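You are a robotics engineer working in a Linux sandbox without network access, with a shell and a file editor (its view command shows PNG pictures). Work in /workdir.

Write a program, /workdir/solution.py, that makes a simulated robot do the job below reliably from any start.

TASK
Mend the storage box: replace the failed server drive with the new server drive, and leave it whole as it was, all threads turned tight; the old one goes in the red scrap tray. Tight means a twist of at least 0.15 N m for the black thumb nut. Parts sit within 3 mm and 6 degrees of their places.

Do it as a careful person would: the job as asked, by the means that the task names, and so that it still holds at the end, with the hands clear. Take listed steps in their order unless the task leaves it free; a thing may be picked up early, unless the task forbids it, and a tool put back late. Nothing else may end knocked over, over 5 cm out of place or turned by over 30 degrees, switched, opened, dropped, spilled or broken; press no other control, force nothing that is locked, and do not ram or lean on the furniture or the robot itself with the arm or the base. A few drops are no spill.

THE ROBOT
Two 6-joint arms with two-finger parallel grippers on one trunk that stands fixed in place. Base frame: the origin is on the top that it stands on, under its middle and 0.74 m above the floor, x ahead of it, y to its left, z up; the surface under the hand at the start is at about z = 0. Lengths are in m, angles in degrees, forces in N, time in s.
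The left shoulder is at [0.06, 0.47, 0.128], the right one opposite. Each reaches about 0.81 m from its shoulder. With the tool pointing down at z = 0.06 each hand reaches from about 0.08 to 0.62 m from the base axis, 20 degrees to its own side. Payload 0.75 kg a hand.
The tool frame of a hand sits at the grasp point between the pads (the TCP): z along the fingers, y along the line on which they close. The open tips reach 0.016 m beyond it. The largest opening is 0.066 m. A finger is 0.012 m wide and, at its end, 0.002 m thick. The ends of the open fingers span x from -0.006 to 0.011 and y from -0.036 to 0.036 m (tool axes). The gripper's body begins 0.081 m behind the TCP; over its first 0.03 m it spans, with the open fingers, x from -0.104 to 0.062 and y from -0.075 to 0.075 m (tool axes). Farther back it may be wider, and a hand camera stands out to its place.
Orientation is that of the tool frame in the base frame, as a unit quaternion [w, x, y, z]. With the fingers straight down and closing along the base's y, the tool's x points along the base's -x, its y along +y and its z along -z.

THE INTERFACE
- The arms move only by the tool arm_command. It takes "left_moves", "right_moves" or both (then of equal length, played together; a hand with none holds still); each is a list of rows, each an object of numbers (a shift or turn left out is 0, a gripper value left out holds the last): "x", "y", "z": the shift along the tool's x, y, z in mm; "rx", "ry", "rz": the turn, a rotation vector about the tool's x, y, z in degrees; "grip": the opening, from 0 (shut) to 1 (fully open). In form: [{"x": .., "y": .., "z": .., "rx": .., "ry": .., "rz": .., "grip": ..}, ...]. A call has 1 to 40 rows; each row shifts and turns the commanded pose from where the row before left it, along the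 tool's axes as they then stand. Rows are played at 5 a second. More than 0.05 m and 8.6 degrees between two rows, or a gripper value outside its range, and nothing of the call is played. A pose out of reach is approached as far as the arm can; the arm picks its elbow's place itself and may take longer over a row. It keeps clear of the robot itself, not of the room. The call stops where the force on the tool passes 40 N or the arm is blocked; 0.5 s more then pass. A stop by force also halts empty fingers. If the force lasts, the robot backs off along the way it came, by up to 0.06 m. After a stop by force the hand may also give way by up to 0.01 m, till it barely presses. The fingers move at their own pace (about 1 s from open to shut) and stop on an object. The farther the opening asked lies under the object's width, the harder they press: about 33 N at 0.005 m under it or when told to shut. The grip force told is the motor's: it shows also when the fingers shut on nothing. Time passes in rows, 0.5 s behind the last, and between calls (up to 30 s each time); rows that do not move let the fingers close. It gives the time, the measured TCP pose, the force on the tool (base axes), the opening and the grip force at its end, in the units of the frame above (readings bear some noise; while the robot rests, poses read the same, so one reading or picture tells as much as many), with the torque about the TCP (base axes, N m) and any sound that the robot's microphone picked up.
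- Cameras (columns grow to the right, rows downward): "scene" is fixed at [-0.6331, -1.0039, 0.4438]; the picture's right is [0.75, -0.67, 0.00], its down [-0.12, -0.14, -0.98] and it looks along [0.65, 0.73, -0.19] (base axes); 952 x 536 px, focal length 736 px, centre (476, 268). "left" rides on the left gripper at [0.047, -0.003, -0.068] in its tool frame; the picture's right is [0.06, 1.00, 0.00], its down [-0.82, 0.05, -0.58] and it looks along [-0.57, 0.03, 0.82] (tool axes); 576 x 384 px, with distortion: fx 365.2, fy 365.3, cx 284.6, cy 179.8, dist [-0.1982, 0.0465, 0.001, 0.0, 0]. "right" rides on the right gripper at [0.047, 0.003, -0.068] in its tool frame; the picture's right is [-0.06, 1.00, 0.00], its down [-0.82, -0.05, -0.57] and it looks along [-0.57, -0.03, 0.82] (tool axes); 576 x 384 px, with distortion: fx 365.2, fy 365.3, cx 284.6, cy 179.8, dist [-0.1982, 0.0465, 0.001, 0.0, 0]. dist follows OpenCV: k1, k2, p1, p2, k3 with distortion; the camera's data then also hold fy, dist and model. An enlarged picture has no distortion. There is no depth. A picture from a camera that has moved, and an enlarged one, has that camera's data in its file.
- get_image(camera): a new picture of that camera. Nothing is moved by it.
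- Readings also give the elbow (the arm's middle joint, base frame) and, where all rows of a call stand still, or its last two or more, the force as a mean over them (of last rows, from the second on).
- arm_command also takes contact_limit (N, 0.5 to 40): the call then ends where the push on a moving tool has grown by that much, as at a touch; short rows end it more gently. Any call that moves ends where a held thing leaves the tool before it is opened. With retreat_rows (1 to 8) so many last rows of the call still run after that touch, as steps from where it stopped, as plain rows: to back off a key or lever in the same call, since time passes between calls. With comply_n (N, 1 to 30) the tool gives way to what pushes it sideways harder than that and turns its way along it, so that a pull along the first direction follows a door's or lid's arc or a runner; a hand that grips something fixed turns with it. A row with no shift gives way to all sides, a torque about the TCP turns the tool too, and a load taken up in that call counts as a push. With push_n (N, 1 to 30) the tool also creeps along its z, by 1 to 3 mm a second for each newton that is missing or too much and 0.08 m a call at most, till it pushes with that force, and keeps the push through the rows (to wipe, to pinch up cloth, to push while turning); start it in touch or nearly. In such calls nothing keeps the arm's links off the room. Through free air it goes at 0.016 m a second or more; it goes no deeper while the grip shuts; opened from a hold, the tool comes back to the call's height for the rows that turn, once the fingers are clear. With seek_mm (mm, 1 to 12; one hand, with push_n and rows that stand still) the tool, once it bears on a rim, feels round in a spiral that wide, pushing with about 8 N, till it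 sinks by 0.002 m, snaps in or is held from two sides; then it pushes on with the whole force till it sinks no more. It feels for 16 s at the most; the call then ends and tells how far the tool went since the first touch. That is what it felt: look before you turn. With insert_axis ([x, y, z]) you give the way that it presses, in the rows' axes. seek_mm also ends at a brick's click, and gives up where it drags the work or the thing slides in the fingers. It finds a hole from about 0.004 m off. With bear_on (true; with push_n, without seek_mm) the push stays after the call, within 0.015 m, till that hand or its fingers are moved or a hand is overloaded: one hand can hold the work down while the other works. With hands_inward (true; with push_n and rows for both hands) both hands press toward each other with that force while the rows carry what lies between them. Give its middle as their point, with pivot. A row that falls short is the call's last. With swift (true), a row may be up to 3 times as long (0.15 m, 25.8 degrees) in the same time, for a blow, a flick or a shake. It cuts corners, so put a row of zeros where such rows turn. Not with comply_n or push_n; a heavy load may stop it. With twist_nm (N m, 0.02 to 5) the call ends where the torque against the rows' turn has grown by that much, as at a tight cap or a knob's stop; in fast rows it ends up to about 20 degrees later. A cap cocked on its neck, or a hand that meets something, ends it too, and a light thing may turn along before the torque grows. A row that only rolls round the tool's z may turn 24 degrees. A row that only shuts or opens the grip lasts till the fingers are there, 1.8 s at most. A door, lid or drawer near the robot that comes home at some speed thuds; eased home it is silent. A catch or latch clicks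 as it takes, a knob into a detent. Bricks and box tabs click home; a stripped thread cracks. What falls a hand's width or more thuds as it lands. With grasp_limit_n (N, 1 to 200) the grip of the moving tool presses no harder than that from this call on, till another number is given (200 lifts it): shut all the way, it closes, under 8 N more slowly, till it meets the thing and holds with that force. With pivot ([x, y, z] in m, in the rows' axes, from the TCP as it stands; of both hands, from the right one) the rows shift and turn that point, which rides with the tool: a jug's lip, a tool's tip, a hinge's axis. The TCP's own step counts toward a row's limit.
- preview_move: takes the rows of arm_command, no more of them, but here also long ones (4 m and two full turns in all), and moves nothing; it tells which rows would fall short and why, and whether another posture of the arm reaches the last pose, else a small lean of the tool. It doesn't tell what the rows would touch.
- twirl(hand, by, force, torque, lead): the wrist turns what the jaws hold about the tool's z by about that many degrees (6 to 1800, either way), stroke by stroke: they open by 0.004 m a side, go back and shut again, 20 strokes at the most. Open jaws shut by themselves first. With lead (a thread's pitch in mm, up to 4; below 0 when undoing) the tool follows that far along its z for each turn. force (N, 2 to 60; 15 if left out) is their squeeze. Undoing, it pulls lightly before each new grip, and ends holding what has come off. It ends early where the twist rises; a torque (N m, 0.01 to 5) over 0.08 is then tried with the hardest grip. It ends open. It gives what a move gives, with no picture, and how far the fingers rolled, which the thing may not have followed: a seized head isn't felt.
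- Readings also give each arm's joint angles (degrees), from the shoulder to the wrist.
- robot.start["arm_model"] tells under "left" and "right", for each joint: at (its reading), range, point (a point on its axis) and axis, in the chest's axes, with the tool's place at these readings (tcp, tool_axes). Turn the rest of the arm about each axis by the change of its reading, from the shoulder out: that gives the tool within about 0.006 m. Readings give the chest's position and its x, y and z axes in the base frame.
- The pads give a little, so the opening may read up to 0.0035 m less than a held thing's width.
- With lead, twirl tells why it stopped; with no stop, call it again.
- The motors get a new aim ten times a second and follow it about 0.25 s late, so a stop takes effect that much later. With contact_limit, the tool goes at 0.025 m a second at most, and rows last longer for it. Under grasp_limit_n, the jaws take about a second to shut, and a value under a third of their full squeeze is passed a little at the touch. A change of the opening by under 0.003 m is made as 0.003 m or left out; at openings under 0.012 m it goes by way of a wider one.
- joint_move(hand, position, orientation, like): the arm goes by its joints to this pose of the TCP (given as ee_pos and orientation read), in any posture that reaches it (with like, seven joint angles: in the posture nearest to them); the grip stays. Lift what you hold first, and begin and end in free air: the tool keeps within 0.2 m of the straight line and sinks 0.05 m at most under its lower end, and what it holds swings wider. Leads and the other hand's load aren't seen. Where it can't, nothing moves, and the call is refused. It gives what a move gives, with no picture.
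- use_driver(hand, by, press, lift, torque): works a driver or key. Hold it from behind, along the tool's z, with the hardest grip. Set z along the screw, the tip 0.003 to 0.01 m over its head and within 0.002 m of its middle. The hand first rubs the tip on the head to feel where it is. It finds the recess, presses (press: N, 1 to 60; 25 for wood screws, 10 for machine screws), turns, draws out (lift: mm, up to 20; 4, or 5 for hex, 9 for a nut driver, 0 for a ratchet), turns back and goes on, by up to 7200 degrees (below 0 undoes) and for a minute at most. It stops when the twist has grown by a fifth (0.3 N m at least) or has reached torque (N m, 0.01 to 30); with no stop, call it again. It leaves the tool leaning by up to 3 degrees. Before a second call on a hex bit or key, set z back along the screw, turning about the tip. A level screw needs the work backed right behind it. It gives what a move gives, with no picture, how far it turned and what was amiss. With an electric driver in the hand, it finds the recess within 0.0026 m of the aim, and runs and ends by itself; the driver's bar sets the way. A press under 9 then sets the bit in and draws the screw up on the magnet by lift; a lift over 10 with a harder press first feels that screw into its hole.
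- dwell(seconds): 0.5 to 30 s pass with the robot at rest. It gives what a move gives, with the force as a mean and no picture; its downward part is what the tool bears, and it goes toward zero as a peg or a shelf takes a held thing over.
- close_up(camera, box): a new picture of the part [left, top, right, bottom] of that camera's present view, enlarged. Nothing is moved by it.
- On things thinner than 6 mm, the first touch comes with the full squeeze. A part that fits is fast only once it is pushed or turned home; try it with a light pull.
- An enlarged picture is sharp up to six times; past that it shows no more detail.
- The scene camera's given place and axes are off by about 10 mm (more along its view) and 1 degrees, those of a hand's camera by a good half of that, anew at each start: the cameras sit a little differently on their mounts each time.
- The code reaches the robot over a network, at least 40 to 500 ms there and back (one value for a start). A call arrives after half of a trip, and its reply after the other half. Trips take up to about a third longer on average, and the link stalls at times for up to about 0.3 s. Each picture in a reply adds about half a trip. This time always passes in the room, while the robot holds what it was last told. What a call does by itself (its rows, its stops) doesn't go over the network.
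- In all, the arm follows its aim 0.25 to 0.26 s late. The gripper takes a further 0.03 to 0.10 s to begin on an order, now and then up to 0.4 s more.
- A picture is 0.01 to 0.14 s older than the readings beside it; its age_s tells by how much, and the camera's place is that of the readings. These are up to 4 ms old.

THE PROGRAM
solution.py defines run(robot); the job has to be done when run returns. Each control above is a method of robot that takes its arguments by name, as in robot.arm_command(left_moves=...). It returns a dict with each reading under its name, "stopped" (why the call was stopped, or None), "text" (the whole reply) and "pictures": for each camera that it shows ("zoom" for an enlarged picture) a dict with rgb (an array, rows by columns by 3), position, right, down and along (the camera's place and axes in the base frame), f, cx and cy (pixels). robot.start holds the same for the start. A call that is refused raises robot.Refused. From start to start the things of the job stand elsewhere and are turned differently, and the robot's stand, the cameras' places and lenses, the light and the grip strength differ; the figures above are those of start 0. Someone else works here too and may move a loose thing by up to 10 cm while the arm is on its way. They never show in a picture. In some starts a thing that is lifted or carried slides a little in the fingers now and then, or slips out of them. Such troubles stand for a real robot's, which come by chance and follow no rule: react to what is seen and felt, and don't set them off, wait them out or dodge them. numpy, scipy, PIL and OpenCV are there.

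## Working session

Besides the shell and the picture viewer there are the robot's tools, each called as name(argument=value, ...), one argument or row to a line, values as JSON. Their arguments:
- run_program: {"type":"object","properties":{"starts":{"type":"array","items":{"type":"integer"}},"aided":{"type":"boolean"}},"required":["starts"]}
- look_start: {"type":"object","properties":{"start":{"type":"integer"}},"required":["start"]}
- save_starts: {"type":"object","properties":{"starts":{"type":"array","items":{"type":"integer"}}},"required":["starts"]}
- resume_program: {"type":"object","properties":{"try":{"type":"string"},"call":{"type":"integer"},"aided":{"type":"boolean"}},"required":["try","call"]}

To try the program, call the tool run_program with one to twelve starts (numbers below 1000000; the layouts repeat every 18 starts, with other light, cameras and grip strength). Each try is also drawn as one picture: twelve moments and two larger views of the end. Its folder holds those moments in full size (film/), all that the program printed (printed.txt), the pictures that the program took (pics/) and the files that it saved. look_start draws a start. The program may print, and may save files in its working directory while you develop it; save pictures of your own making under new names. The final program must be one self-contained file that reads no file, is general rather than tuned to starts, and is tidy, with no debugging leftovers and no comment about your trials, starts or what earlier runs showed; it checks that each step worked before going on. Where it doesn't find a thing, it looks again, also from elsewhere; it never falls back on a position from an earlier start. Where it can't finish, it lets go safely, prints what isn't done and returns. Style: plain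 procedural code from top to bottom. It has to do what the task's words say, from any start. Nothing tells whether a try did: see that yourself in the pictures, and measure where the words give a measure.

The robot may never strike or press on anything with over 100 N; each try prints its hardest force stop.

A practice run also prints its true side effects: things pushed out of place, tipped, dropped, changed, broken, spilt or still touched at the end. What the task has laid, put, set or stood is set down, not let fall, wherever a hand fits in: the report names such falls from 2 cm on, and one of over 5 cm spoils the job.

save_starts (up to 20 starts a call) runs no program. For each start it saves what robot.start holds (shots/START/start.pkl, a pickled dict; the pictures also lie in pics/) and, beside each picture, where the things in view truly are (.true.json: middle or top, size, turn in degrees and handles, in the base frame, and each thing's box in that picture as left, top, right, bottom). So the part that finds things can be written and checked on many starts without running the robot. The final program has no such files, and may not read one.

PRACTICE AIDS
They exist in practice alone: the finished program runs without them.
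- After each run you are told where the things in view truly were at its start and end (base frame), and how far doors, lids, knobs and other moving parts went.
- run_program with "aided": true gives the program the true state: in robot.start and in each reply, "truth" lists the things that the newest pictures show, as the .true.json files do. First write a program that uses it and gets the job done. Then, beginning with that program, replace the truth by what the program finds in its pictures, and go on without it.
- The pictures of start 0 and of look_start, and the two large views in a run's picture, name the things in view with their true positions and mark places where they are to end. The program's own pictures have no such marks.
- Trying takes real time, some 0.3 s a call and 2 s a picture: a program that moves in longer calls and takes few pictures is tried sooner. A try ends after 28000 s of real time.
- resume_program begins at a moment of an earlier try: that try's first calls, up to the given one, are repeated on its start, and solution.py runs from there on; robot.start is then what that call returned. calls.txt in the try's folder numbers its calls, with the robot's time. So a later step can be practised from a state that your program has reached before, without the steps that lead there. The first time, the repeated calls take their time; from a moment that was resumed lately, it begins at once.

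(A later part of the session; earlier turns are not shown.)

View /workdir/pics/a.png

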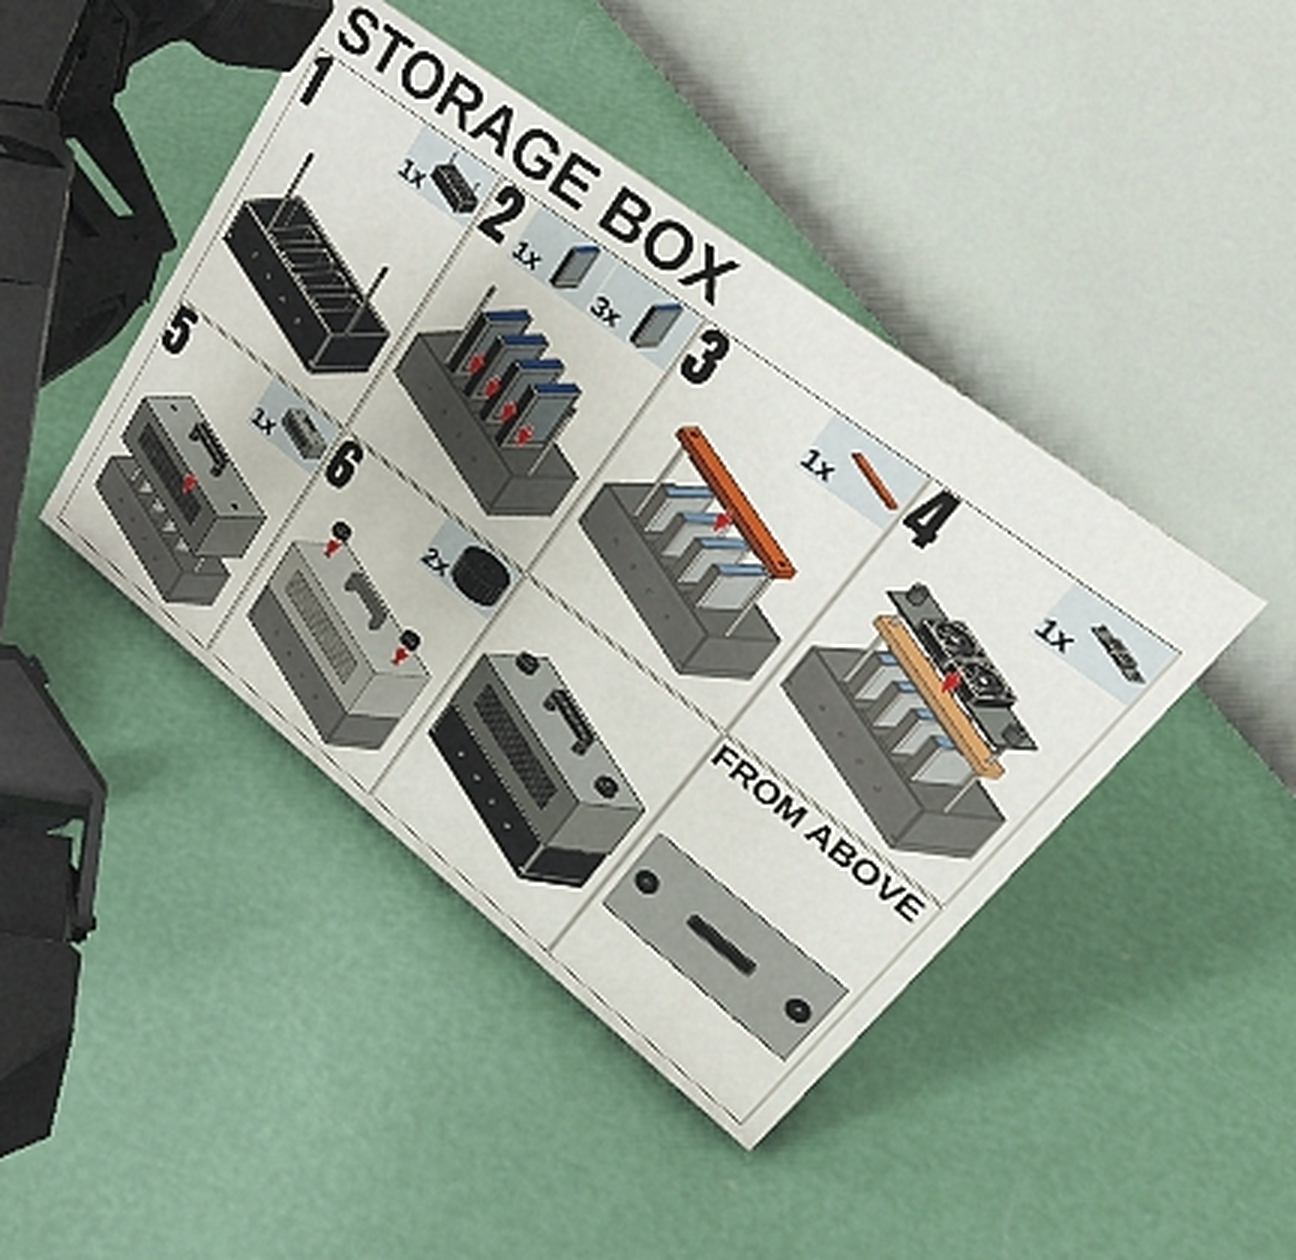

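```bash
mkdir -p /workdir/dev; cd /workdir; cat > solution.py <<'EOF'
import numpy as np, pickle, os, time
from scipy.spatial.transform import Rotation as Ro
def pose(r,h):
    q=r[h+'_orientation']; T=np.eye(4); T[:3,:3]=Ro.from_quat([q[1],q[2],q[3],q[0]]).as_matrix(); T[:3,3]=r[h+'_ee_pos']; return T
def down(p,yaw):
    T=np.eye(4); T[:3,:3]=Ro.from_euler('z',yaw,degrees=True).as_matrix()@np.diag([-1,1,-1]); T[:3,3]=p; return T
def rows(A,B,step=0.03,ang=7):
    rv=Ro.from_matrix(A[:3,:3].T@B[:3,:3]).as_rotvec(degrees=True); d=B[:3,3]-A[:3,3]
    n=int(max(1,np.ceil(np.linalg.norm(d)/step),np.ceil(np.linalg.norm(rv)/ang)))
    out=[];R=A[:3,:3]
    for i in range(n):
        s=R.T@d/n*1000
        out.append(dict(x=s[0],y=s[1],z=s[2],rx=rv[0]/n,ry=rv[1]/n,rz=rv[2]/n))
        R=R@Ro.from_rotvec(rv/n,degrees=True).as_matrix()
    return out
def run(robot):
    print(os.getcwd())
    r=robot.start
    print(r.get('truth'))
    C=pose(r,'right')
    for i in range(3):
        r=robot.arm_command(right_moves=[{}]); print(r['time'],r['right_ee_pos'],r['right_orientation'],list(r['pictures']))
    print(r['text']); print([k for k in r])
    for B in [down([0.28,-0.25,0.29],0),down([0.10,-0.1,0.30],14),down([0.10,-0.1,0.25],14),down([0.10,-0.1,0.25],14),down([0.101,-0.1,0.25],14),down([0.102,-0.1,0.25],14),down([0.103,-0.1,0.25],14),down([0.105,-0.1,0.25],14),down([0.11,-0.1,0.25],14),down([0.15,-0.1,0.25],90),down([0.15,-0.0,0.22],14)]:
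        t=time.time()
        r=robot.arm_command(right_moves=rows(C,B)); C=B
        M=pose(r,'right')
        print(round(time.time()-t,2),r['time'],r['stopped'],B[:3,3],np.round((M[:3,3]-B[:3,3])*1000,1),np.round(Ro.from_matrix(M[:3,:3]@B[:3,:3].T).as_rotvec(degrees=True),2),r['right_joint angles'],r['right_contact_force'],list(r['pictures']))
        print('    ',r['text'].split('chest axes')[1][55:])
    t=time.time()
    r=robot.get_image(camera='right'); print(time.time()-t,r['text'])
    r=robot.close_up(camera='right',box=[200,50,400,200]); print(time.time()-t,r['text'],{k:(v if k!='rgb' else v.shape) for k,v in r['pictures']['zoom'].items()})
    r=robot.preview_move(right_moves=[dict(y=300)]); print(r)
EOF
```

```text
(no output)
```

run_program(
  starts=[0],
  aided=true,
)

```text
start 0: the program ran to its end; ended at 21 s after 17 calls; force stops 0; side effects: none; picture: runs/003_start0/film.png
truly, at the start (base frame, m): storage box chassis middle [0.154, 0.017, 0.079], turned -76.0 degrees; storage box hood middle [0.154, 0.017, 0.125], turned -76.0 degrees; new server drive middle [0.158, -0.245, 0.054], turned -90.0 degrees; black thumb nut middle [0.132, 0.105, 0.158], turned -76.0 degrees; black thumb nut middle [0.176, -0.07, 0.158], turned -76.0 degrees; red scrap tray middle [0.193, 0.245, 0.018], turned -90.0 degrees; leaflet middle [0.457, -0.28, 0.133], turned -93.0 degrees
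truly, at the end (base frame, m): storage box chassis middle [0.154, 0.017, 0.079], turned -76.0 degrees; storage box hood middle [0.154, 0.017, 0.125], turned -76.0 degrees; new server drive middle [0.158, -0.245, 0.054], turned -90.0 degrees; black thumb nut middle [0.132, 0.105, 0.158], turned -76.0 degrees; black thumb nut middle [0.176, -0.07, 0.158], turned -76.0 degrees; red scrap tray middle [0.193, 0.245, 0.018], turned -90.0 degrees; leaflet middle [0.457, -0.28, 0.133], turned -93.0 degrees
1] [83.7, 3.2, 0.0, 82.6, -0.2, 94.4, 69.6] [0.1, 4.8, 1.7] []
     
0.51 12.3 None [ 0.103 -0.1    0.25 ] [-1.1  2.1 -3.7] [-0.2  -0.26  0.01] [83.7, 3.2, 0.0, 82.6, -0.2, 94.4, 69.6] [0.3, 5.3, 0.4] []
     
0.69 13.3 None [ 0.105 -0.1    0.25 ] [-2.7  1.8 -3.1] [-0.09 -0.24  0.01] [83.7, 3.1, 0.0, 82.7, -0.2, 94.4, 69.6] [0.3, 5.9, 2.7] []
     
0.51 14.3 None [ 0.11 -0.1   0.25] [-2.1  1.  -2.8] [-0.2  -0.26  0.14] [82.8, 3.1, 0.0, 82.6, -0.2, 94.5, 68.7] [-1.3, 2.2, -0.5] []
     
1.54 17.2 None [ 0.15 -0.1   0.25] [-3.2 -1.7  0.2] [-0.24 -0.24  0.  ] [76.9, 4.0, 0.0, 80.9, -0.2, 95.4, -13.2] [-1.3, -4.2, -2.0] []
     
1.54 20.2 None [ 0.15 -0.    0.22] [ 1.1 -2.4  1.2] [-0.44 -0.17  0.48] [79.1, 25.1, 0.0, 56.0, -0.3, 99.3, 64.6] [-1.5, -8.7, -3.1] []
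     
0.6663918495178223 taken
1.1801400184631348 2.45 times; it has an f, cx and cy of its own {'position': array([ 0.1049, -0.0107,  0.2893]), 'right': array([-0.1892,  0.9819, -0.0085]), 'down': array([0.8009, 0.1594, 0.5772]), 'along': array([ 0.5681,  0.1024, -0.8166]), 'f': 894.2, 'cx': 247.2, 'cy': 333.6, 'age_s': 0.114, 'rgb': (384, 576, 3)}
{'stopped': None, 'text': 'right hand would fall short: row 1 (row 1: the arm is stretched; short by 0.244 m and 0.0 degrees; no clear posture reaches the last pose from here)', 'right hand would fall short': 'row 1 (row 1: the arm is stretched; short by 0.244 m and 0.0 degrees; no clear posture reaches the last pose from here)', 'truth': [{'name': 'storage box chassis', 'centre': [0.154, 0.017, 0.079], 'size': [0.22, 0.104, 0.157], 'yaw': -76.0, 'tilt': 0, 'foot_top_z': [0.0, 0.157]}, {'name': 'storage box hood', 'centre': [0.154, 0.017, 0.125], 'size': [0.22, 0.104, 0.112], 'yaw': -76.0, 'tilt': 0, 'foot_top_z': [0.068, 0.181]}, {'name': 'new server drive', 'centre': [0.158, -0.245, 0.054], 'size': [0.015, 0.07, 0.1], 'yaw': -90.0, 'tilt': 0, 'foot_top_z': [0.004, 0.104]}, {'name': 'black thumb nut', 'centre': [0.132, 0.105, 0.158], 'size': [0.024, 0.024, 0.015], 'yaw': -76.0, 'tilt': 0, 'foot_top_z': [0.151, 0.166]}, {'name': 'black thumb nut', 'centre': [0.176, -0.07, 0.158], 'size': [0.024, 0.024, 0.015], 'yaw': -76.0, 'tilt': 0, 'foot_top_z': [0.151, 0.166]}, {'name': 'red scrap tray', 'centre': [0.193, 0.245, 0.018], 'size': [0.14, 0.17, 0.035], 'yaw': -90.0, 'tilt': 0, 'foot_top_z': [0.0, 0.035]}, {'name': 'leaflet', 'centre': [0.457, -0.28, 0.133], 'size': [0.42, 0.193, 0.265], 'yaw': -93.0, 'tilt': 0, 'foot_top_z': [0.0, 0.265]}], 'pictures': {}}
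```

```bash
cd /workdir; ls -R runs/003_start0 | head -40; cut -c1-900 runs/003_start0/printed.txt | tail -n +3; head -1 runs/003_start0/printed.txt; cut -c1-200 runs/003_start0/calls.txt
```

```text
runs/003_start0:
calls.txt
film
film.png
pics
printed.txt
solution.py

runs/003_start0/film:
00_0s.png
01_0s.png
02_7s.png
03_7s.png
04_7s.png
05_12s.png
06_12s.png
07_20s.png
08_20s.png
09_20s.png
10_21s.png
11_21s.png

runs/003_start0/pics:
000_left.json
000_left.png
000_right.json
000_right.png
000_scene.json
000_scene.png
018_right.json
018_right.png
019_zoom.json
019_zoom.png
0.9 [0.2803, -0.0683, 0.2893] [-0.005, -0.004, 1.0, -0.009] []
1.8 [0.2802, -0.0683, 0.2892] [-0.005, -0.004, 1.0, -0.009] []
2.8 [0.2802, -0.0684, 0.2892] [-0.005, -0.004, 1.0, -0.009] []
time: 2.8
left_ee_pos: [0.3034, 0.1836, 0.3277]
left_orientation: [-0.007, 0.002, 1.0, 0.009]
left_contact_force: [-1.5, 2.7, -2.2]
left_mean force: [-1.45, 1.94, -1.85]
left_torque: [-0.05, -0.03, -0.01]
left_gripper_width: 0.066
left_finger_force: 0.0
left_joint angles: [49.7, 8.1, 0.0, 60.2, 0.0, 113.0, 49.4]
left_elbow: [0.126, 0.3929, 0.4172]
right_ee_pos: [0.2802, -0.0684, 0.2892]
right_orientation: [-0.005, -0.004, 1.0, -0.009]
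right_contact_force: [2.3, 4.9, 2.7]
right_mean force: [2.99, 5.37, 3.59]
right_torque: [-0.05, -0.03, -0.01]
right_gripper_width: 0.066
right_finger_force: 0.0
right_joint angles: [61.2, 26.4, 0.0, 40.3, 0.1, 114.5, 60.8]
right_elbow: [0.1498, -0.3061, 0.3701]
right joints allow a turn about the tool's z of: [110.0, -230.0]
chest position: [0.0001, 0.0, 0.1279]
chest axes: [[1.0, 0.0, 0.0], [0.0, 1.0, 0.0], [0.0, 0.0, 1.0]]
['stopped', 'text', 'time', 'left_ee_pos', 'left_orientation', 'left_contact_force', 'left_mean force', 'left_torque', 'left_gripper_width', 'left_finger_force', 'left_joint angles', 'left_elbow', 'right_ee_pos', 'right_orientation', 'right_contact_force', 'right_mean force', 'right_torque', 'right_gripper_width', 'right_finger_force', 'right_joint angles', 'right_elbow', "right joints allow a turn about the tool's z of", 'chest position', 'chest axes', 'truth', 'pictures']
1.12 4.9 None [ 0.28 -0.25  0.29] [ 1.8  2.4 -1.7] [ 0.23  0.23 -0.11] [44.8, -7.6, 0.0, 87.1, 0.3, 100.5, 44.9] [2.0, 3.7, 2.5] []
     
1.25 7.3 None [ 0.1 -0.1  0.3] [ 2.  -1.9 -1.2] [-0.09 -0.24  0.25] [83.6, 4.0, 0.0, 71.4, -0.2, 104.6, 69.3] [-0.4, -5.6, -4.4] []
     
0.8 8.5 None [ 0.1  -0.1   0.25] [ 2.7  2.6 -3.7] [-0.33 -0.16  0.01] [83.6, 3.4, 0.0, 82.4, -0.2, 94.6, 69.5] [1.4, 6.3, 2.5] []
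     
0.48 9.4 None [ 0.1  -0.1   0.25] [ 2.1  2.6 -4.2] [-0.2  -0.26  0.01] [83.7, 3.3, 0.0, 82.6, -0.2, 94.4, 69.6] [1.5, 5.7, 2.4] []
     
0.49 10.4 None [ 0.101 -0.1    0.25 ] [ 0.9  2.4 -3.8] [-0.2  -0.26  0.01] [83.7, 3.2, 0.0, 82.6, -0.2, 94.4, 69.6] [1.4, 4.6, 1.8] []
     
0.52 11.4 None [ 0.102 -0.1    0.25 ] [-0.1  2.2 -3.7] [-0.2  -0.26  0.01] [83.7, 3.2, 0.0, 82.6, -0.2, 94.4, 69.6] [0.1, 4.8, 1.7] []
     
0.51 12.3 None [ 0.103 -0.1    0.25 ] [-1.1  2.1 -3.7] [-0.2  -0.26  0.01] [83.7, 3.2, 0.0, 82.6, -0.2, 94.4, 69.6] [0.3, 5.3, 0.4] []
     
0.69 13.3 None [ 0.105 -0.1    0.25 ] [-2.7  1.8 -3.1] [-0.09 -0.24  0.01] [83.7, 3.1, 0.0, 82.7, -0.2, 94.4, 69.6] [0.3, 5.9, 2.7] []
     
0.51 14.3 None [ 0.11 -0.1   0.25] [-2.1  1.  -2.8] [-0.2  -0.26  0.14] [82.8, 3.1, 0.0, 82.6, -0.2, 94.5, 68.7] [-1.3, 2.2, -0.5] []
     
1.54 17.2 None [ 0.15 -0.1   0.25] [-3.2 -1.7  0.2] [-0.24 -0.24  0.  ] [76.9, 4.0, 0.0, 80.9, -0.2, 95.4, -13.2] [-1.3, -4.2, -2.0] []
     
1.54 20.2 None [ 0.15 -0.    0.22] [ 1.1 -2.4  1.2] [-0.44 -0.17  0.48] [79.1, 25.1, 0.0, 56.0, -0.3, 99.3, 64.6] [-1.5, -8.7, -3.1] []
     
0.6663918495178223 taken
1.1801400184631348 2.45 times; it has an f, cx and cy of its own {'position': array([ 0.1049, -0.0107,  0.2893]), 'right': array([-0.1892,  0.9819, -0.0085]), 'down': array([0.8009, 0.1594, 0.5772]), 'along': array([ 0.5681,  0.1024, -0.8166]), 'f': 894.2, 'cx': 247.2, 'cy': 333.6, 'age_s': 0.114, 'rgb': (384, 576, 3)}
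{'stopped': None, 'text': 'right hand would fall short: row 1 (row 1: the arm is stretched; short by 0.244 m and 0.0 degrees; no clear posture reaches the last pose from here)', 'right hand would fall short': 'row 1 (row 1: the arm is stretched; short by 0.244 m and 0.0 degrees; no clear posture reaches the last pose from here)', 'truth': [{'name': 'storage box chassis', 'centre': [0.154, 0.017, 0.079], 'size': [0.22, 0.104, 0.157], 'yaw': -76.0, 'tilt': 0, 'foot_top_z': [0.0, 0.157]}, {'name': 'storage box hood', 'centre': [0.154, 0.017, 0.125], 'size': [0.22, 0.104, 0.112], 'yaw': -76.0, 'tilt': 0, 'foot_top_z': [0.068, 0.181]}, {'name': 'new server drive', 'centre': [0.158, -0.245, 0.054], 'size': [0.015, 0.07, 0.1], 'yaw': -90.0, 'tilt': 0, 'foot_top_z': [0.004, 0.104]}, {'name': 'black thumb nut', 'centre': [0.132, 0.105, 0.158], 'size': [0.024, 0.024, 0.015], 'yaw': -76.0, 'tilt': 
/workdir/runs/003_start0
1 0.9 s arm_command
2 1.8 s arm_command
3 2.8 s arm_command
4 4.9 s arm_command
5 7.3 s arm_command
6 8.5 s arm_command
7 9.4 s arm_command
8 10.4 s arm_command
9 11.4 s arm_command
10 12.3 s arm_command
11 13.3 s arm_command
12 14.3 s arm_command
13 17.2 s arm_command
14 20.2 s arm_command
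15 20.5 s get_image
16 20.9 s close_up
17 21.2 s preview_move
```

View /workdir/runs/003_start0/film.png

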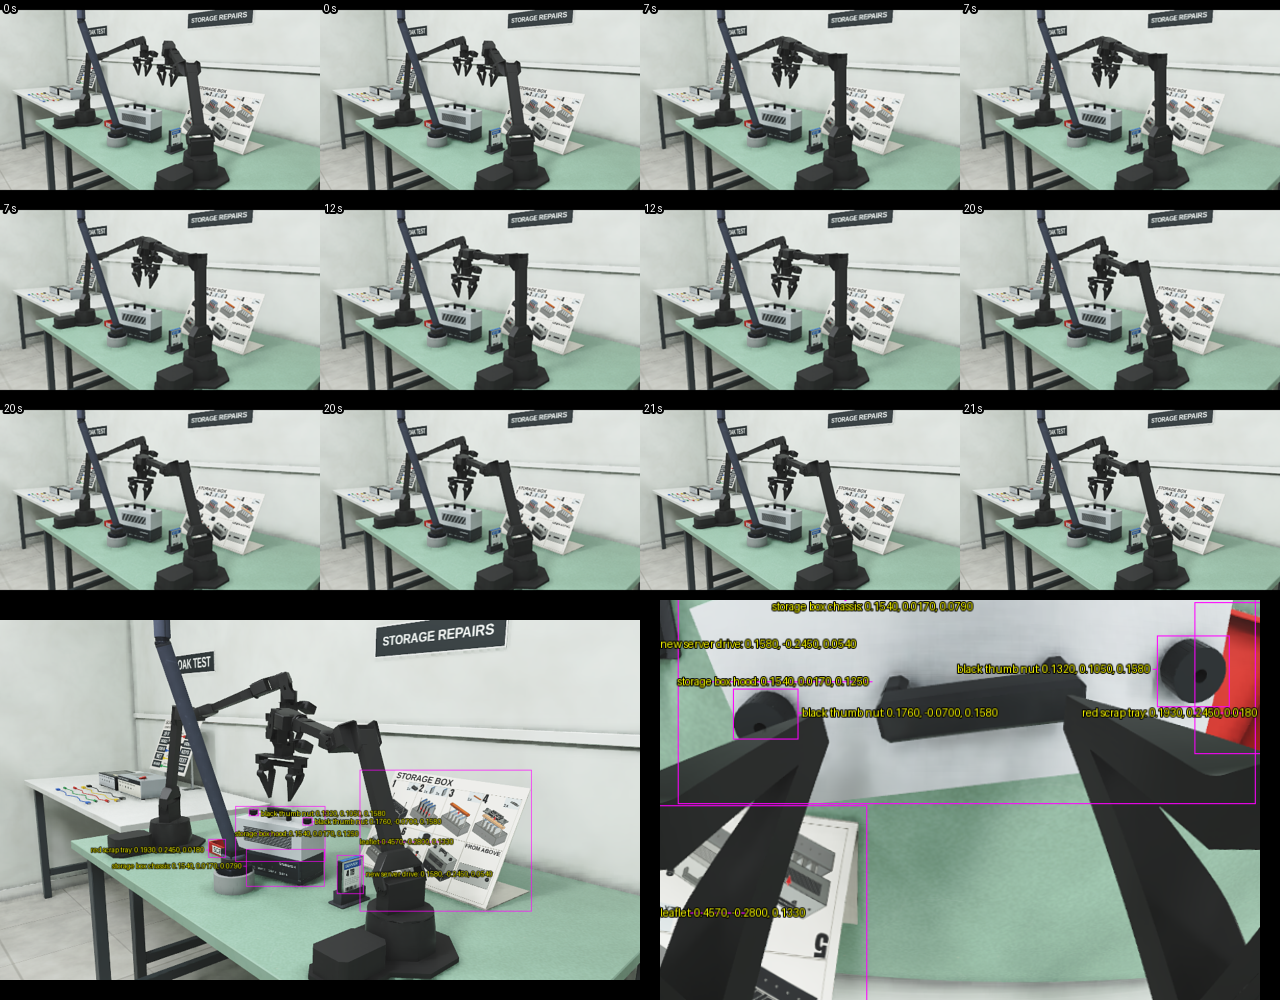

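```bash
cd /workdir; df -h . | tail -1; cat > dev/kin.py <<'EOF'
import numpy as np, pickle, os, time, cv2
from scipy.spatial.transform import Rotation as Ro
np.set_printoptions(precision=4,suppress=True,linewidth=170)
def rot(v):
    return cv2.Rodrigues(np.radians(np.asarray(v,float)))[0]
def rotvec(R):
    return Ro.from_matrix(R).as_rotvec(degrees=True)
def frame(p=(0,0,0),R=None):
    T=np.eye(4); T[:3,3]=p
    if R is not None: T[:3,:3]=R
    return T
def inv(T):
    return frame(-T[:3,:3].T@T[:3,3],T[:3,:3].T)
def apply(T,P):
    return np.asarray(P,float)@T[:3,:3].T+T[:3,3]
def pose(r,h):
    q=r[h+'_orientation']; return frame(r[h+'_ee_pos'],Ro.from_quat([q[1],q[2],q[3],q[0]]).as_matrix())
def down(p,yaw,pitch=0):
    return frame(p,rot([0,0,yaw])@rot([0,pitch,0])@np.diag([-1,1,-1]))
def campose(pic):
    R=np.array([pic['right'],pic['down'],pic['along']]).T
    u,_,v=np.linalg.svd(R); return frame(pic['position'],u@v)
def diff(A,B):
    return np.r_[(A[:3,3]-B[:3,3])*1000,rotvec(A[:3,:3]@B[:3,:3].T)]
def rows(A,B,step=0.03,ang=7):
    rv=rotvec(A[:3,:3].T@B[:3,:3]); d=B[:3,3]-A[:3,3]
    n=int(max(1,np.ceil(np.linalg.norm(d)/step),np.ceil(np.linalg.norm(rv)/ang)))
    out=[];R=A[:3,:3]
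    for i in range(n):
        s=R.T@d/n*1000
        out.append(dict(x=s[0],y=s[1],z=s[2],rx=rv[0]/n,ry=rv[1]/n,rz=rv[2]/n))
        R=R@rot(rv/n)
    return out
SIDE={'left':1,'right':-1}
L1,L2,L3,OFF=0.3059,0.3007,0.1997,11.25
def fk(h,q):
    s=SIDE[h]
    R=rot([0,0,-s*q[0]]); p=np.array([0.06,0.47*s,0.128])
    p=p+R@rot([0,q[1]+OFF,0])@[0,0,L1]
    R=R@rot([0,q[1]+q[2],0]); p=p+R@[0,0,L2]
    R=R@rot([0,0,-s*q[3]])@rot([0,q[4],0])@rot([0,0,-s*q[5]])
    return frame(p+R@[0,0,L3],R)
def joints(r,h):
    return np.delete(np.array(r[h+'_joint angles'],float),2)
def ik(h,T):
    s=SIDE[h]
    w=T[:3,3]-L3*T[:3,2]-[0.06,0.47*s,0.128]
    d=np.linalg.norm(w)
    if d>=L1+L2: return None
    q0=-s*np.degrees(np.arctan2(w[1],w[0]))
    lean=np.degrees(np.arctan2(np.hypot(w[0],w[1]),w[2]))
    a=np.degrees(np.arccos((L1**2+d*d-L2**2)/(2*L1*d))); b=np.degrees(np.arccos((L2**2+d*d-L1**2)/(2*L2*d)))
    q1=lean-a-OFF; q2=lean+b-q1
    M=(rot([0,0,-s*q0])@rot([0,q1+q2,0])).T@T[:3,:3]
    return np.array([q0,q1,q2,-s*np.degrees(np.arctan2(M[1,2],M[0,2])),np.degrees(np.arccos(np.clip(M[2,2],-1,1))),-s*np.degrees(np.arctan2(M[2,1],-M[2,0]))])
EOF
python3 -c "
import sys; sys.path.insert(0,'dev')
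from kin import *
for s in range(0,18,2):
    d=pickle.load(open(f'shots/{s}/start.pkl','rb'))
    for h in SIDE:
        q=np.delete(d['arm_model'][h]['at'],2)
        print(s,h,diff(fk(h,q),pose(d,h)),ik(h,pose(d,h))-q)
        if s<3: print(inv(pose(d,h))@campose(d['pictures'][h]))
"

```

```text
/dev/vda        252G  1.4G   80G   2% /
0 left [ 0.4835 -0.5406  0.1472 -0.0285  0.0589 -0.0564] [ 0.0355 -0.1934  0.2933 -0.0667 -0.1162  0.0674]
[[ 0.0591 -0.8171 -0.5735  0.0467]
 [ 0.9982  0.0489  0.0333 -0.0034]
 [ 0.0009 -0.5744  0.8185 -0.0684]
 [ 0.      0.      0.      1.    ]]
0 right [0.4083 0.6672 0.3689 0.0356 0.0856 0.1417] [ 0.0431 -0.3463  0.6567 -0.0969 -0.3204  0.1461]
[[-0.0583 -0.8175 -0.573   0.0468]
 [ 0.9983 -0.0478 -0.0335  0.0029]
 [ 0.     -0.574   0.8188 -0.0683]
 [ 0.      0.      0.      1.    ]]
2 left [ 0.6109 -0.1519  0.1338  0.0398  0.0577  0.0316] [-0.0674 -0.1548  0.1582  0.0404 -0.0613 -0.0864]
[[ 0.0614 -0.8158 -0.5751  0.0466]
 [ 0.9981  0.0502  0.0354 -0.0039]
 [ 0.     -0.5762  0.8173 -0.0683]
 [ 0.      0.      0.      1.    ]]
2 right [ 0.765   0.1347  0.4346 -0.0593  0.0305  0.0615] [-0.0214 -0.207   0.2812  0.0554 -0.1198  0.0644]
[[-0.0592 -0.8157 -0.5755  0.0469]
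 [ 0.9982 -0.0474 -0.0354  0.003 ]
 [ 0.0016 -0.5765  0.8171 -0.0682]
 [ 0.      0.      0.      1.    ]]
4 left [ 0.4842 -0.6724  0.3021 -0.0596  0.0837  0.032 ] [ 0.0616 -0.2034  0.3477 -0.1064 -0.1348  0.0004]
4 right [0.3563 0.8115 0.2023 0.0338 0.1178 0.0987] [ 0.0428 -0.2524  0.4066 -0.1224 -0.1838  0.1057]
6 left [ 0.43   -0.6231  0.2509  0.      0.0714  0.0098] [ 0.018  -0.2268  0.3688 -0.0574 -0.1875 -0.0073]
6 right [0.2835 0.6555 0.1222 0.0097 0.1008 0.1113] [ 0.0309 -0.3087  0.5374 -0.0985 -0.2688  0.1037]
8 left [ 0.2438 -0.6029  0.1456 -0.0424  0.0996  0.018 ] [ 0.0367 -0.5465  1.0461 -0.1263 -0.5092 -0.0454]
8 right [ 0.4799  0.5476  0.1911 -0.0017  0.0539  0.0104] [ 0.0231 -0.2005  0.3117 -0.0413 -0.1468  0.0229]
10 left [ 0.2656 -0.6794  0.3467 -0.0618  0.0569  0.0466] [ 0.0232 -0.2174  0.4128 -0.0865 -0.1695 -0.0533]
10 right [ 0.6389  0.4947  0.2386 -0.0041  0.0626  0.0083] [ 0.0489 -0.2116  0.3223 -0.0456 -0.1543  0.0462]
12 left [ 0.2948 -0.624   0.218  -0.0499  0.062  -0.0174] [ 0.0294 -0.1806  0.313  -0.082  -0.1198  0.0219]
12 right [ 0.2682  0.62    0.3569 -0.0042  0.0976 -0.0062] [ 0.0087 -0.2445  0.417  -0.0781 -0.2384 -0.0261]
14 left [ 0.3851 -0.7404  0.3037 -0.0106  0.074  -0.044 ] [ 0.0276 -0.2631  0.4552 -0.072  -0.2195  0.0496]
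14 right [ 0.4309  0.5975  0.3188 -0.0333  0.0365 -0.0384] [-0.0055 -0.2249  0.3601 -0.0077 -0.1841 -0.0468]
16 left [ 0.679   0.0024  0.1896 -0.002   0.0335 -0.0935] [ 0.0018 -0.1549  0.1697 -0.0006 -0.0481  0.0952]
16 right [ 0.6377  0.3236  0.2503 -0.0392 -0.0055  0.0201] [-0.03   -0.1564  0.2118  0.0394 -0.067   0.0008]
```

```bash
cd /workdir; cat > dev/rb.py <<'EOF'
from kin import *
CAM={h:frame([0.0468,-0.0032*s,-0.0683],Ro.from_matrix([[0.0595*s,-0.8165,-0.5743],[0.9982,0.0486*s,0.0344*s],[0,-0.5753,0.8179]]).as_matrix()) for h,s in SIDE.items()}
class Rb:
    def __init__(s,robot):
        s.robot=robot; s.r=robot.start; s.cmd={h:pose(s.r,h) for h in SIDE}; s.n=0
    def go(s,h,T,step=0.03,ang=7,grip=None,**kw):
        rs=rows(s.cmd[h],T,step,ang)
        if grip is not None: rs[0]['grip']=grip
        for i in range(0,len(rs),40):
            s.r=s.robot.arm_command(**{h+'_moves':rs[i:i+40]},**kw)
        s.cmd[h]=T
        extra=s.r['text'].split('chest axes')[1][55:].strip()
        if s.r['stopped'] or extra: print('STOP',s.r['stopped'],extra)
        return s.r
    def grip(s,h,g,**kw):
        s.r=s.robot.arm_command(**{h+'_moves':[dict(grip=g)]},**kw); return s.r
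    def snap(s,h,tag='',box=None):
        r=s.robot.get_image(camera=h) if box is None else s.robot.close_up(camera=h,box=box)
        pic=r['pictures'][h if box is None else 'zoom']
        d=dict(h=h,pic=pic,r={k:v for k,v in s.r.items() if k!='pictures'},truth=r.get('truth'),cmd=dict(s.cmd),tag=tag)
        pickle.dump(d,open(f'snap{s.n:03d}.pkl','wb')); s.n+=1
        return d
def ok(h,T):
    q=ik(h,T)
    return q is not None and q[2]>25 and q[4]<120 and abs(q[5])<170 and abs(q[3])<80 and q[4]>20
EOF
cat > solution.py <<'EOF'
import sys; sys.path.insert(0,'/workdir/dev')
from rb import *
def run(robot):
    b=Rb(robot); rng=np.random.default_rng(1)
    tr={t['name']:t for t in robot.start['truth']}
    c=np.array(tr['storage box hood']['centre']); c[2]=0.12
    park={h:down([0.28,0.42*s,0.32],0) for h,s in SIDE.items()}
    for h in SIDE: b.go(h,park[h])
    for h,s in SIDE.items():
        P=[]
        while len(P)<22:
            yaw=-s*rng.uniform(-40,200); pitch=rng.uniform(-35,15)
            T=down([0,0,0],yaw,pitch); T[:3,:3]=T[:3,:3]@rot([rng.uniform(-12,12),0,0])
            C=T@CAM[h]; d=rng.uniform(0.2,0.4)
            T[:3,3]=c-apply(C,[rng.uniform(-.1,.1)*d,rng.uniform(-.35,0)*d,d])
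            if T[2,3]>0.23 and ok(h,T) and T[0,3]>0.05 and T[0,3]<0.36: P.append((-s*yaw,T))
        P.sort(key=lambda a:a[0])
        for _,T in P:
            b.go(h,T); b.snap(h)
        b.go(h,down([0.28,0.42*s,0.32],-s*100)); b.go(h,park[h])
        for g in [1,0.75,0.5,0.25,0.1,0]:
            b.grip(h,g); b.snap(h,'grip'); print(b.r[h+'_gripper_width'])
        b.snap(h,'gripzoom',[200,60,380,180])
EOF
```

```text
(no output)
```

run_program(
  starts=[0,1],
  aided=true,
)

```text
start 0: the program ran to its end; ended at 137 s after 120 calls; force stops 0; side effects: none; picture: runs/004_start0/film.png
truly, at the start (base frame, m): storage box chassis middle [0.154, 0.017, 0.079], turned -76.0 degrees; storage box hood middle [0.154, 0.017, 0.125], turned -76.0 degrees; new server drive middle [0.158, -0.245, 0.054], turned -90.0 degrees; black thumb nut middle [0.132, 0.105, 0.158], turned -76.0 degrees; black thumb nut middle [0.176, -0.07, 0.158], turned -76.0 degrees; red scrap tray middle [0.193, 0.245, 0.018], turned -90.0 degrees; leaflet middle [0.457, -0.28, 0.133], turned -93.0 degrees
truly, at the end (base frame, m): storage box chassis middle [0.154, 0.017, 0.079], turned -76.0 degrees; storage box hood middle [0.154, 0.017, 0.125], turned -76.0 degrees; new server drive middle [0.158, -0.245, 0.054], turned -90.0 degrees; black thumb nut middle [0.132, 0.105, 0.158], turned -76.0 degrees; black thumb nut middle [0.176, -0.07, 0.158], turned -76.0 degrees; leaflet middle [0.457, -0.28, 0.133], turned -93.0 degrees; red scrap tray middle [0.193, 0.245, 0.018], turned -90.0 degrees
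0.066
0.05
0.033
0.0159
0.006
0.0
0.066
0.05
0.033
0.0159
0.006
0.0

start 1: the program ran to its end; ended at 123 s after 120 calls; force stops 0; side effects: none; picture: runs/004_start1/film.png
truly, at the start (base frame, m): storage box chassis middle [0.199, -0.046, 0.079], turned -81.0 degrees; storage box hood middle [0.199, -0.046, 0.125], turned -81.0 degrees; new server drive middle [0.158, -0.245, 0.054], turned -90.0 degrees; black thumb nut middle [0.185, 0.043, 0.158], turned -81.0 degrees; black thumb nut middle [0.212, -0.135, 0.158], turned -81.0 degrees; red scrap tray middle [0.193, 0.245, 0.018], turned -90.0 degrees; leaflet middle [0.51, -0.297, 0.133], turned -104.0 degrees
truly, at the end (base frame, m): storage box chassis middle [0.199, -0.046, 0.079], turned -81.0 degrees; storage box hood middle [0.199, -0.046, 0.125], turned -81.0 degrees; new server drive middle [0.158, -0.245, 0.054], turned -90.0 degrees; black thumb nut middle [0.185, 0.043, 0.158], turned -81.0 degrees; black thumb nut middle [0.212, -0.135, 0.158], turned -81.0 degrees; leaflet middle [0.51, -0.297, 0.133], turned -104.0 degrees; red scrap tray middle [0.193, 0.245, 0.018], turned -90.0 degrees
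0.0659
0.05
0.0331
0.0169
0.0061
0.0
0.0659
0.05
0.0331
0.0169
0.0061
0.0
```

```bash
cd /workdir; cat > dev/viz.py <<'EOF'
from kin import *
import glob
def load(run,i): return pickle.load(open(f'/workdir/runs/{run}/snap{i:03d}.pkl','rb'))
def project(pic,P):
    P=np.asarray(P,float); x=P[...,0]/P[...,2]; y=P[...,1]/P[...,2]
    if 'dist' in pic:
        k1,k2,p1,p2,_=pic['dist']; r2=x*x+y*y; g=1+k1*r2+k2*r2*r2
        x,y=x*g+2*p1*x*y+p2*(r2+2*x*x),y*g+p1*(r2+2*y*y)+2*p2*x*y
    return np.stack([pic['f']*x+pic['cx'],pic.get('fy',pic['f'])*y+pic['cy']],-1)
def boxedges(lo,hi):
    E=[]
    for a in range(3):
        b,c=(a+1)%3,(a+2)%3
        for i in (lo,hi):
            for j in (lo,hi):
                p=np.zeros(3);p[b]=i[b];p[c]=j[c];q=p.copy();p[a]=lo[a];q[a]=hi[a];E.append((p,q))
    return E
def drawedges(im,pic,T,E,col=(255,0,255),sc=1):
    for p,q in E:
        P=apply(T,np.linspace(p,q,20)); P=P[(P[:,2]>0.01)&(np.hypot(P[:,0],P[:,1])<1.4*P[:,2])]
        if len(P)>1: cv2.polylines(im,[np.round(((project(pic,P)+.5)*sc-.5)*8).astype(np.int32)],False,col,1,cv2.LINE_AA,3)
def mosaic(ims,cols,path='/workdir/pics/a.png',sc=1,labels=None):
    ims=[cv2.resize(i,None,fx=sc,fy=sc,interpolation=cv2.INTER_AREA if sc<1 else cv2.INTER_CUBIC) if sc!=1 else i.copy() for i in ims]
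    H=max(i.shape[0] for i in ims);W=max(i.shape[1] for i in ims);n=(len(ims)+cols-1)//cols
    o=np.zeros((H*n,W*cols,3),np.uint8)
    for k,i in enumerate(ims):
        if labels is not None: cv2.putText(i,str(labels[k]),(4,16),0,0.5,(255,255,0),1,cv2.LINE_AA)
        o[k//cols*H:k//cols*H+i.shape[0],k%cols*W:k%cols*W+i.shape[1]]=i
    cv2.imwrite(path,o[:,:,::-1])
def truthpose(truth,name):
    t=[x for x in truth if x['name']==name][0]
    return frame([t['centre'][0],t['centre'][1],0],rot([0,0,t['yaw']]))
def gam(im,g=0.6): return (255*(im/255.)**g).astype(np.uint8)
EOF
python3 -c "
import sys; sys.path.insert(0,'dev')
from viz import *
ims=[];L=[0,4,8,12,16,20,29,33,37,41,45,49]
for i in L:
    d=load('004_start0',i); im=d['pic']['rgb'].copy()
    B=frame([0.154,0.017,0],rot([0,0,-76]))
    drawedges(im,d['pic'],inv(campose(d['pic']))@B,boxedges([-.11,-.052,0],[.11,.052,.151]))
    ims.append(im)
mosaic(ims,3,labels=L)
"

```

```text
(no output)
```

View /workdir/pics/a.png

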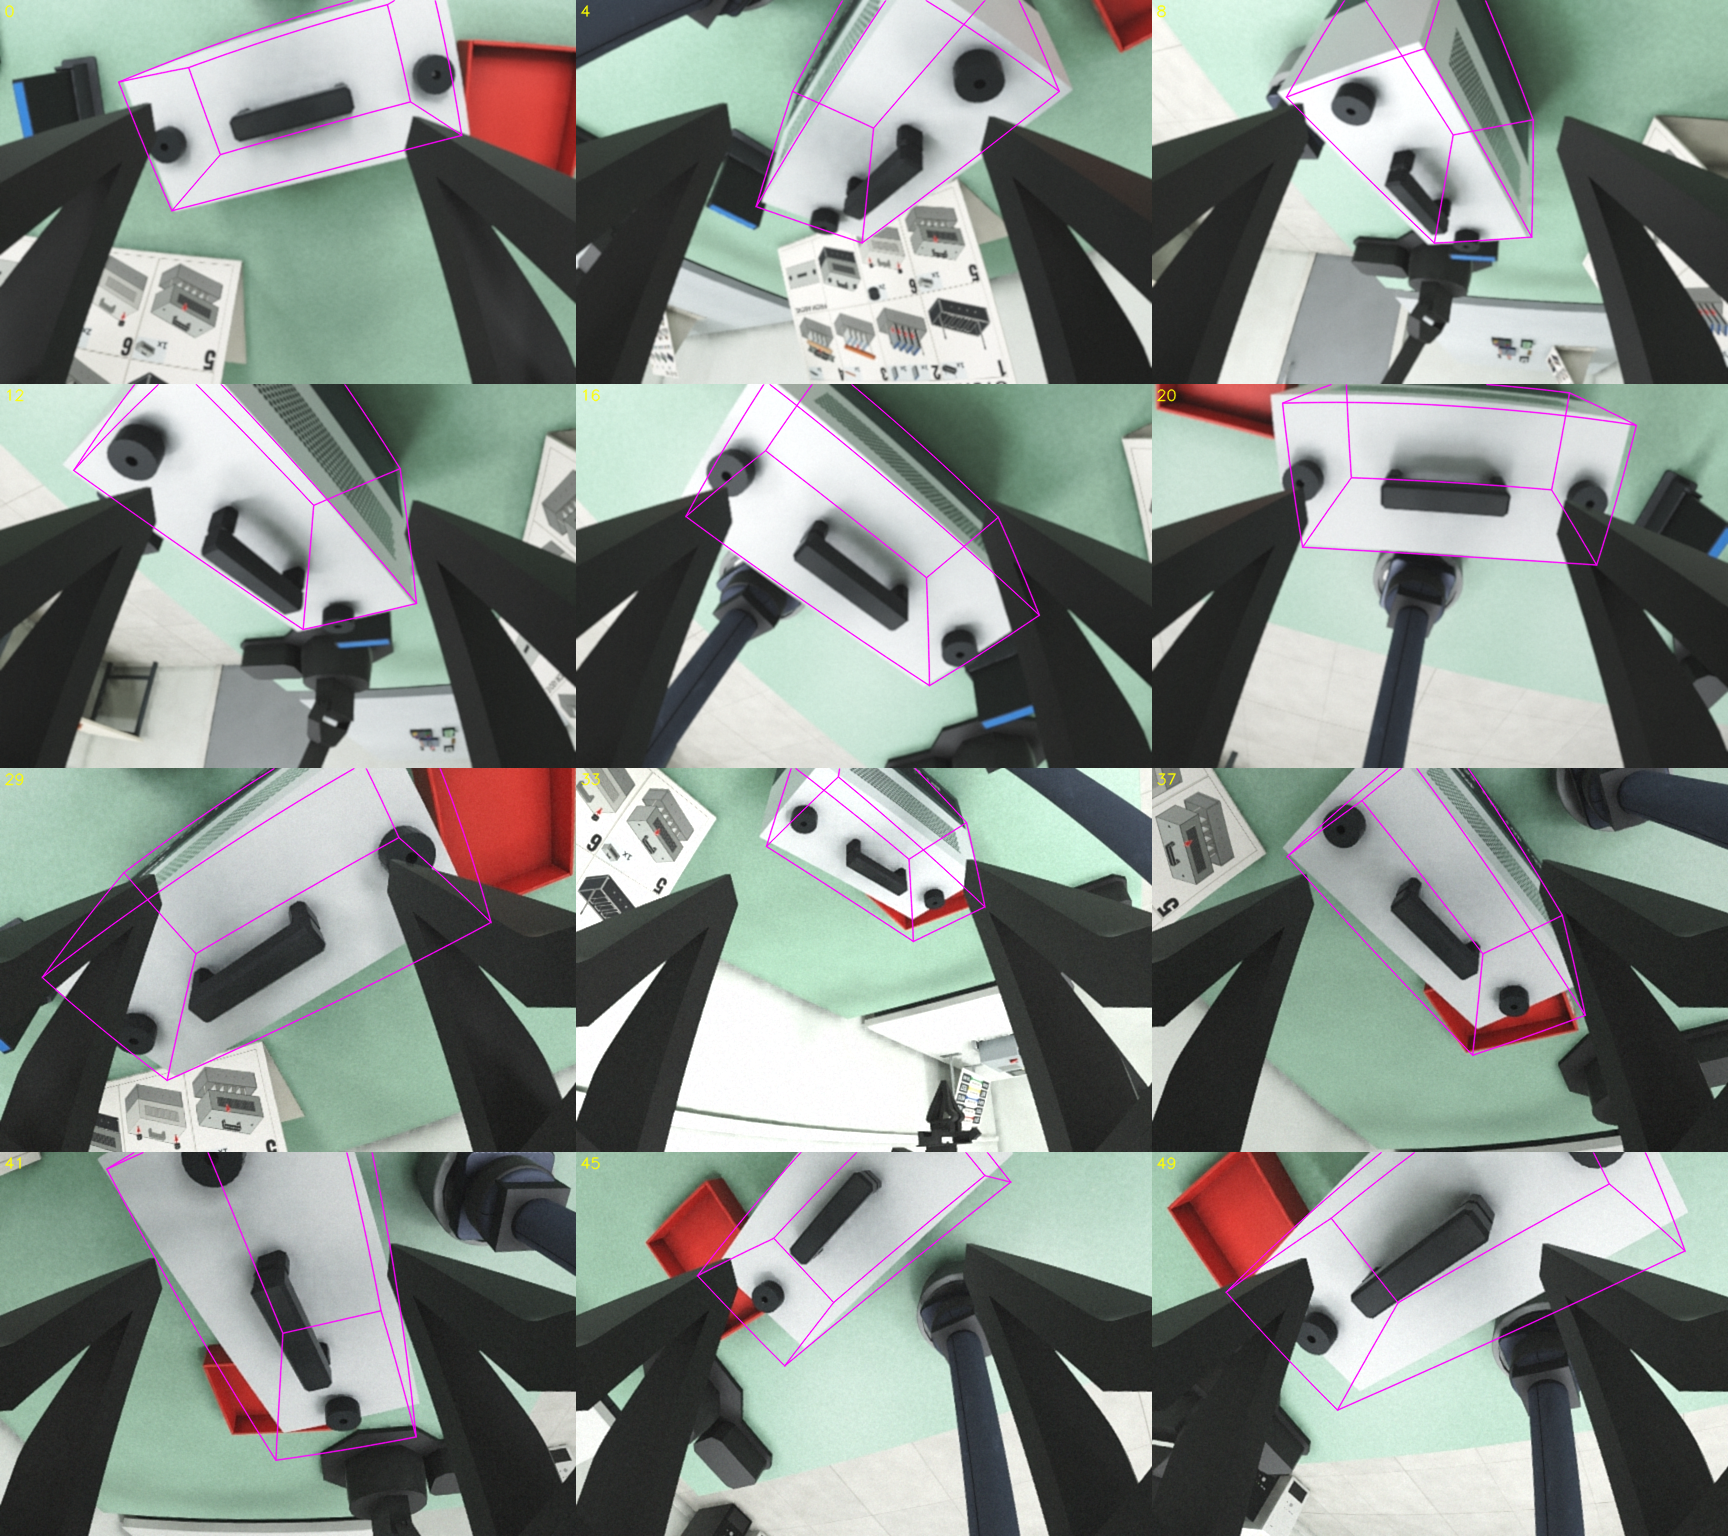

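```bash
cd /workdir; python3 -c "
import sys; sys.path.insert(0,'dev')
from viz import *
L=[22,23,24,25,27,28,51,53,57]
mosaic([gam(load('004_start0',i)['pic']['rgb'],0.5) for i in L],3,labels=L)
"

```

```text
(no output)
```

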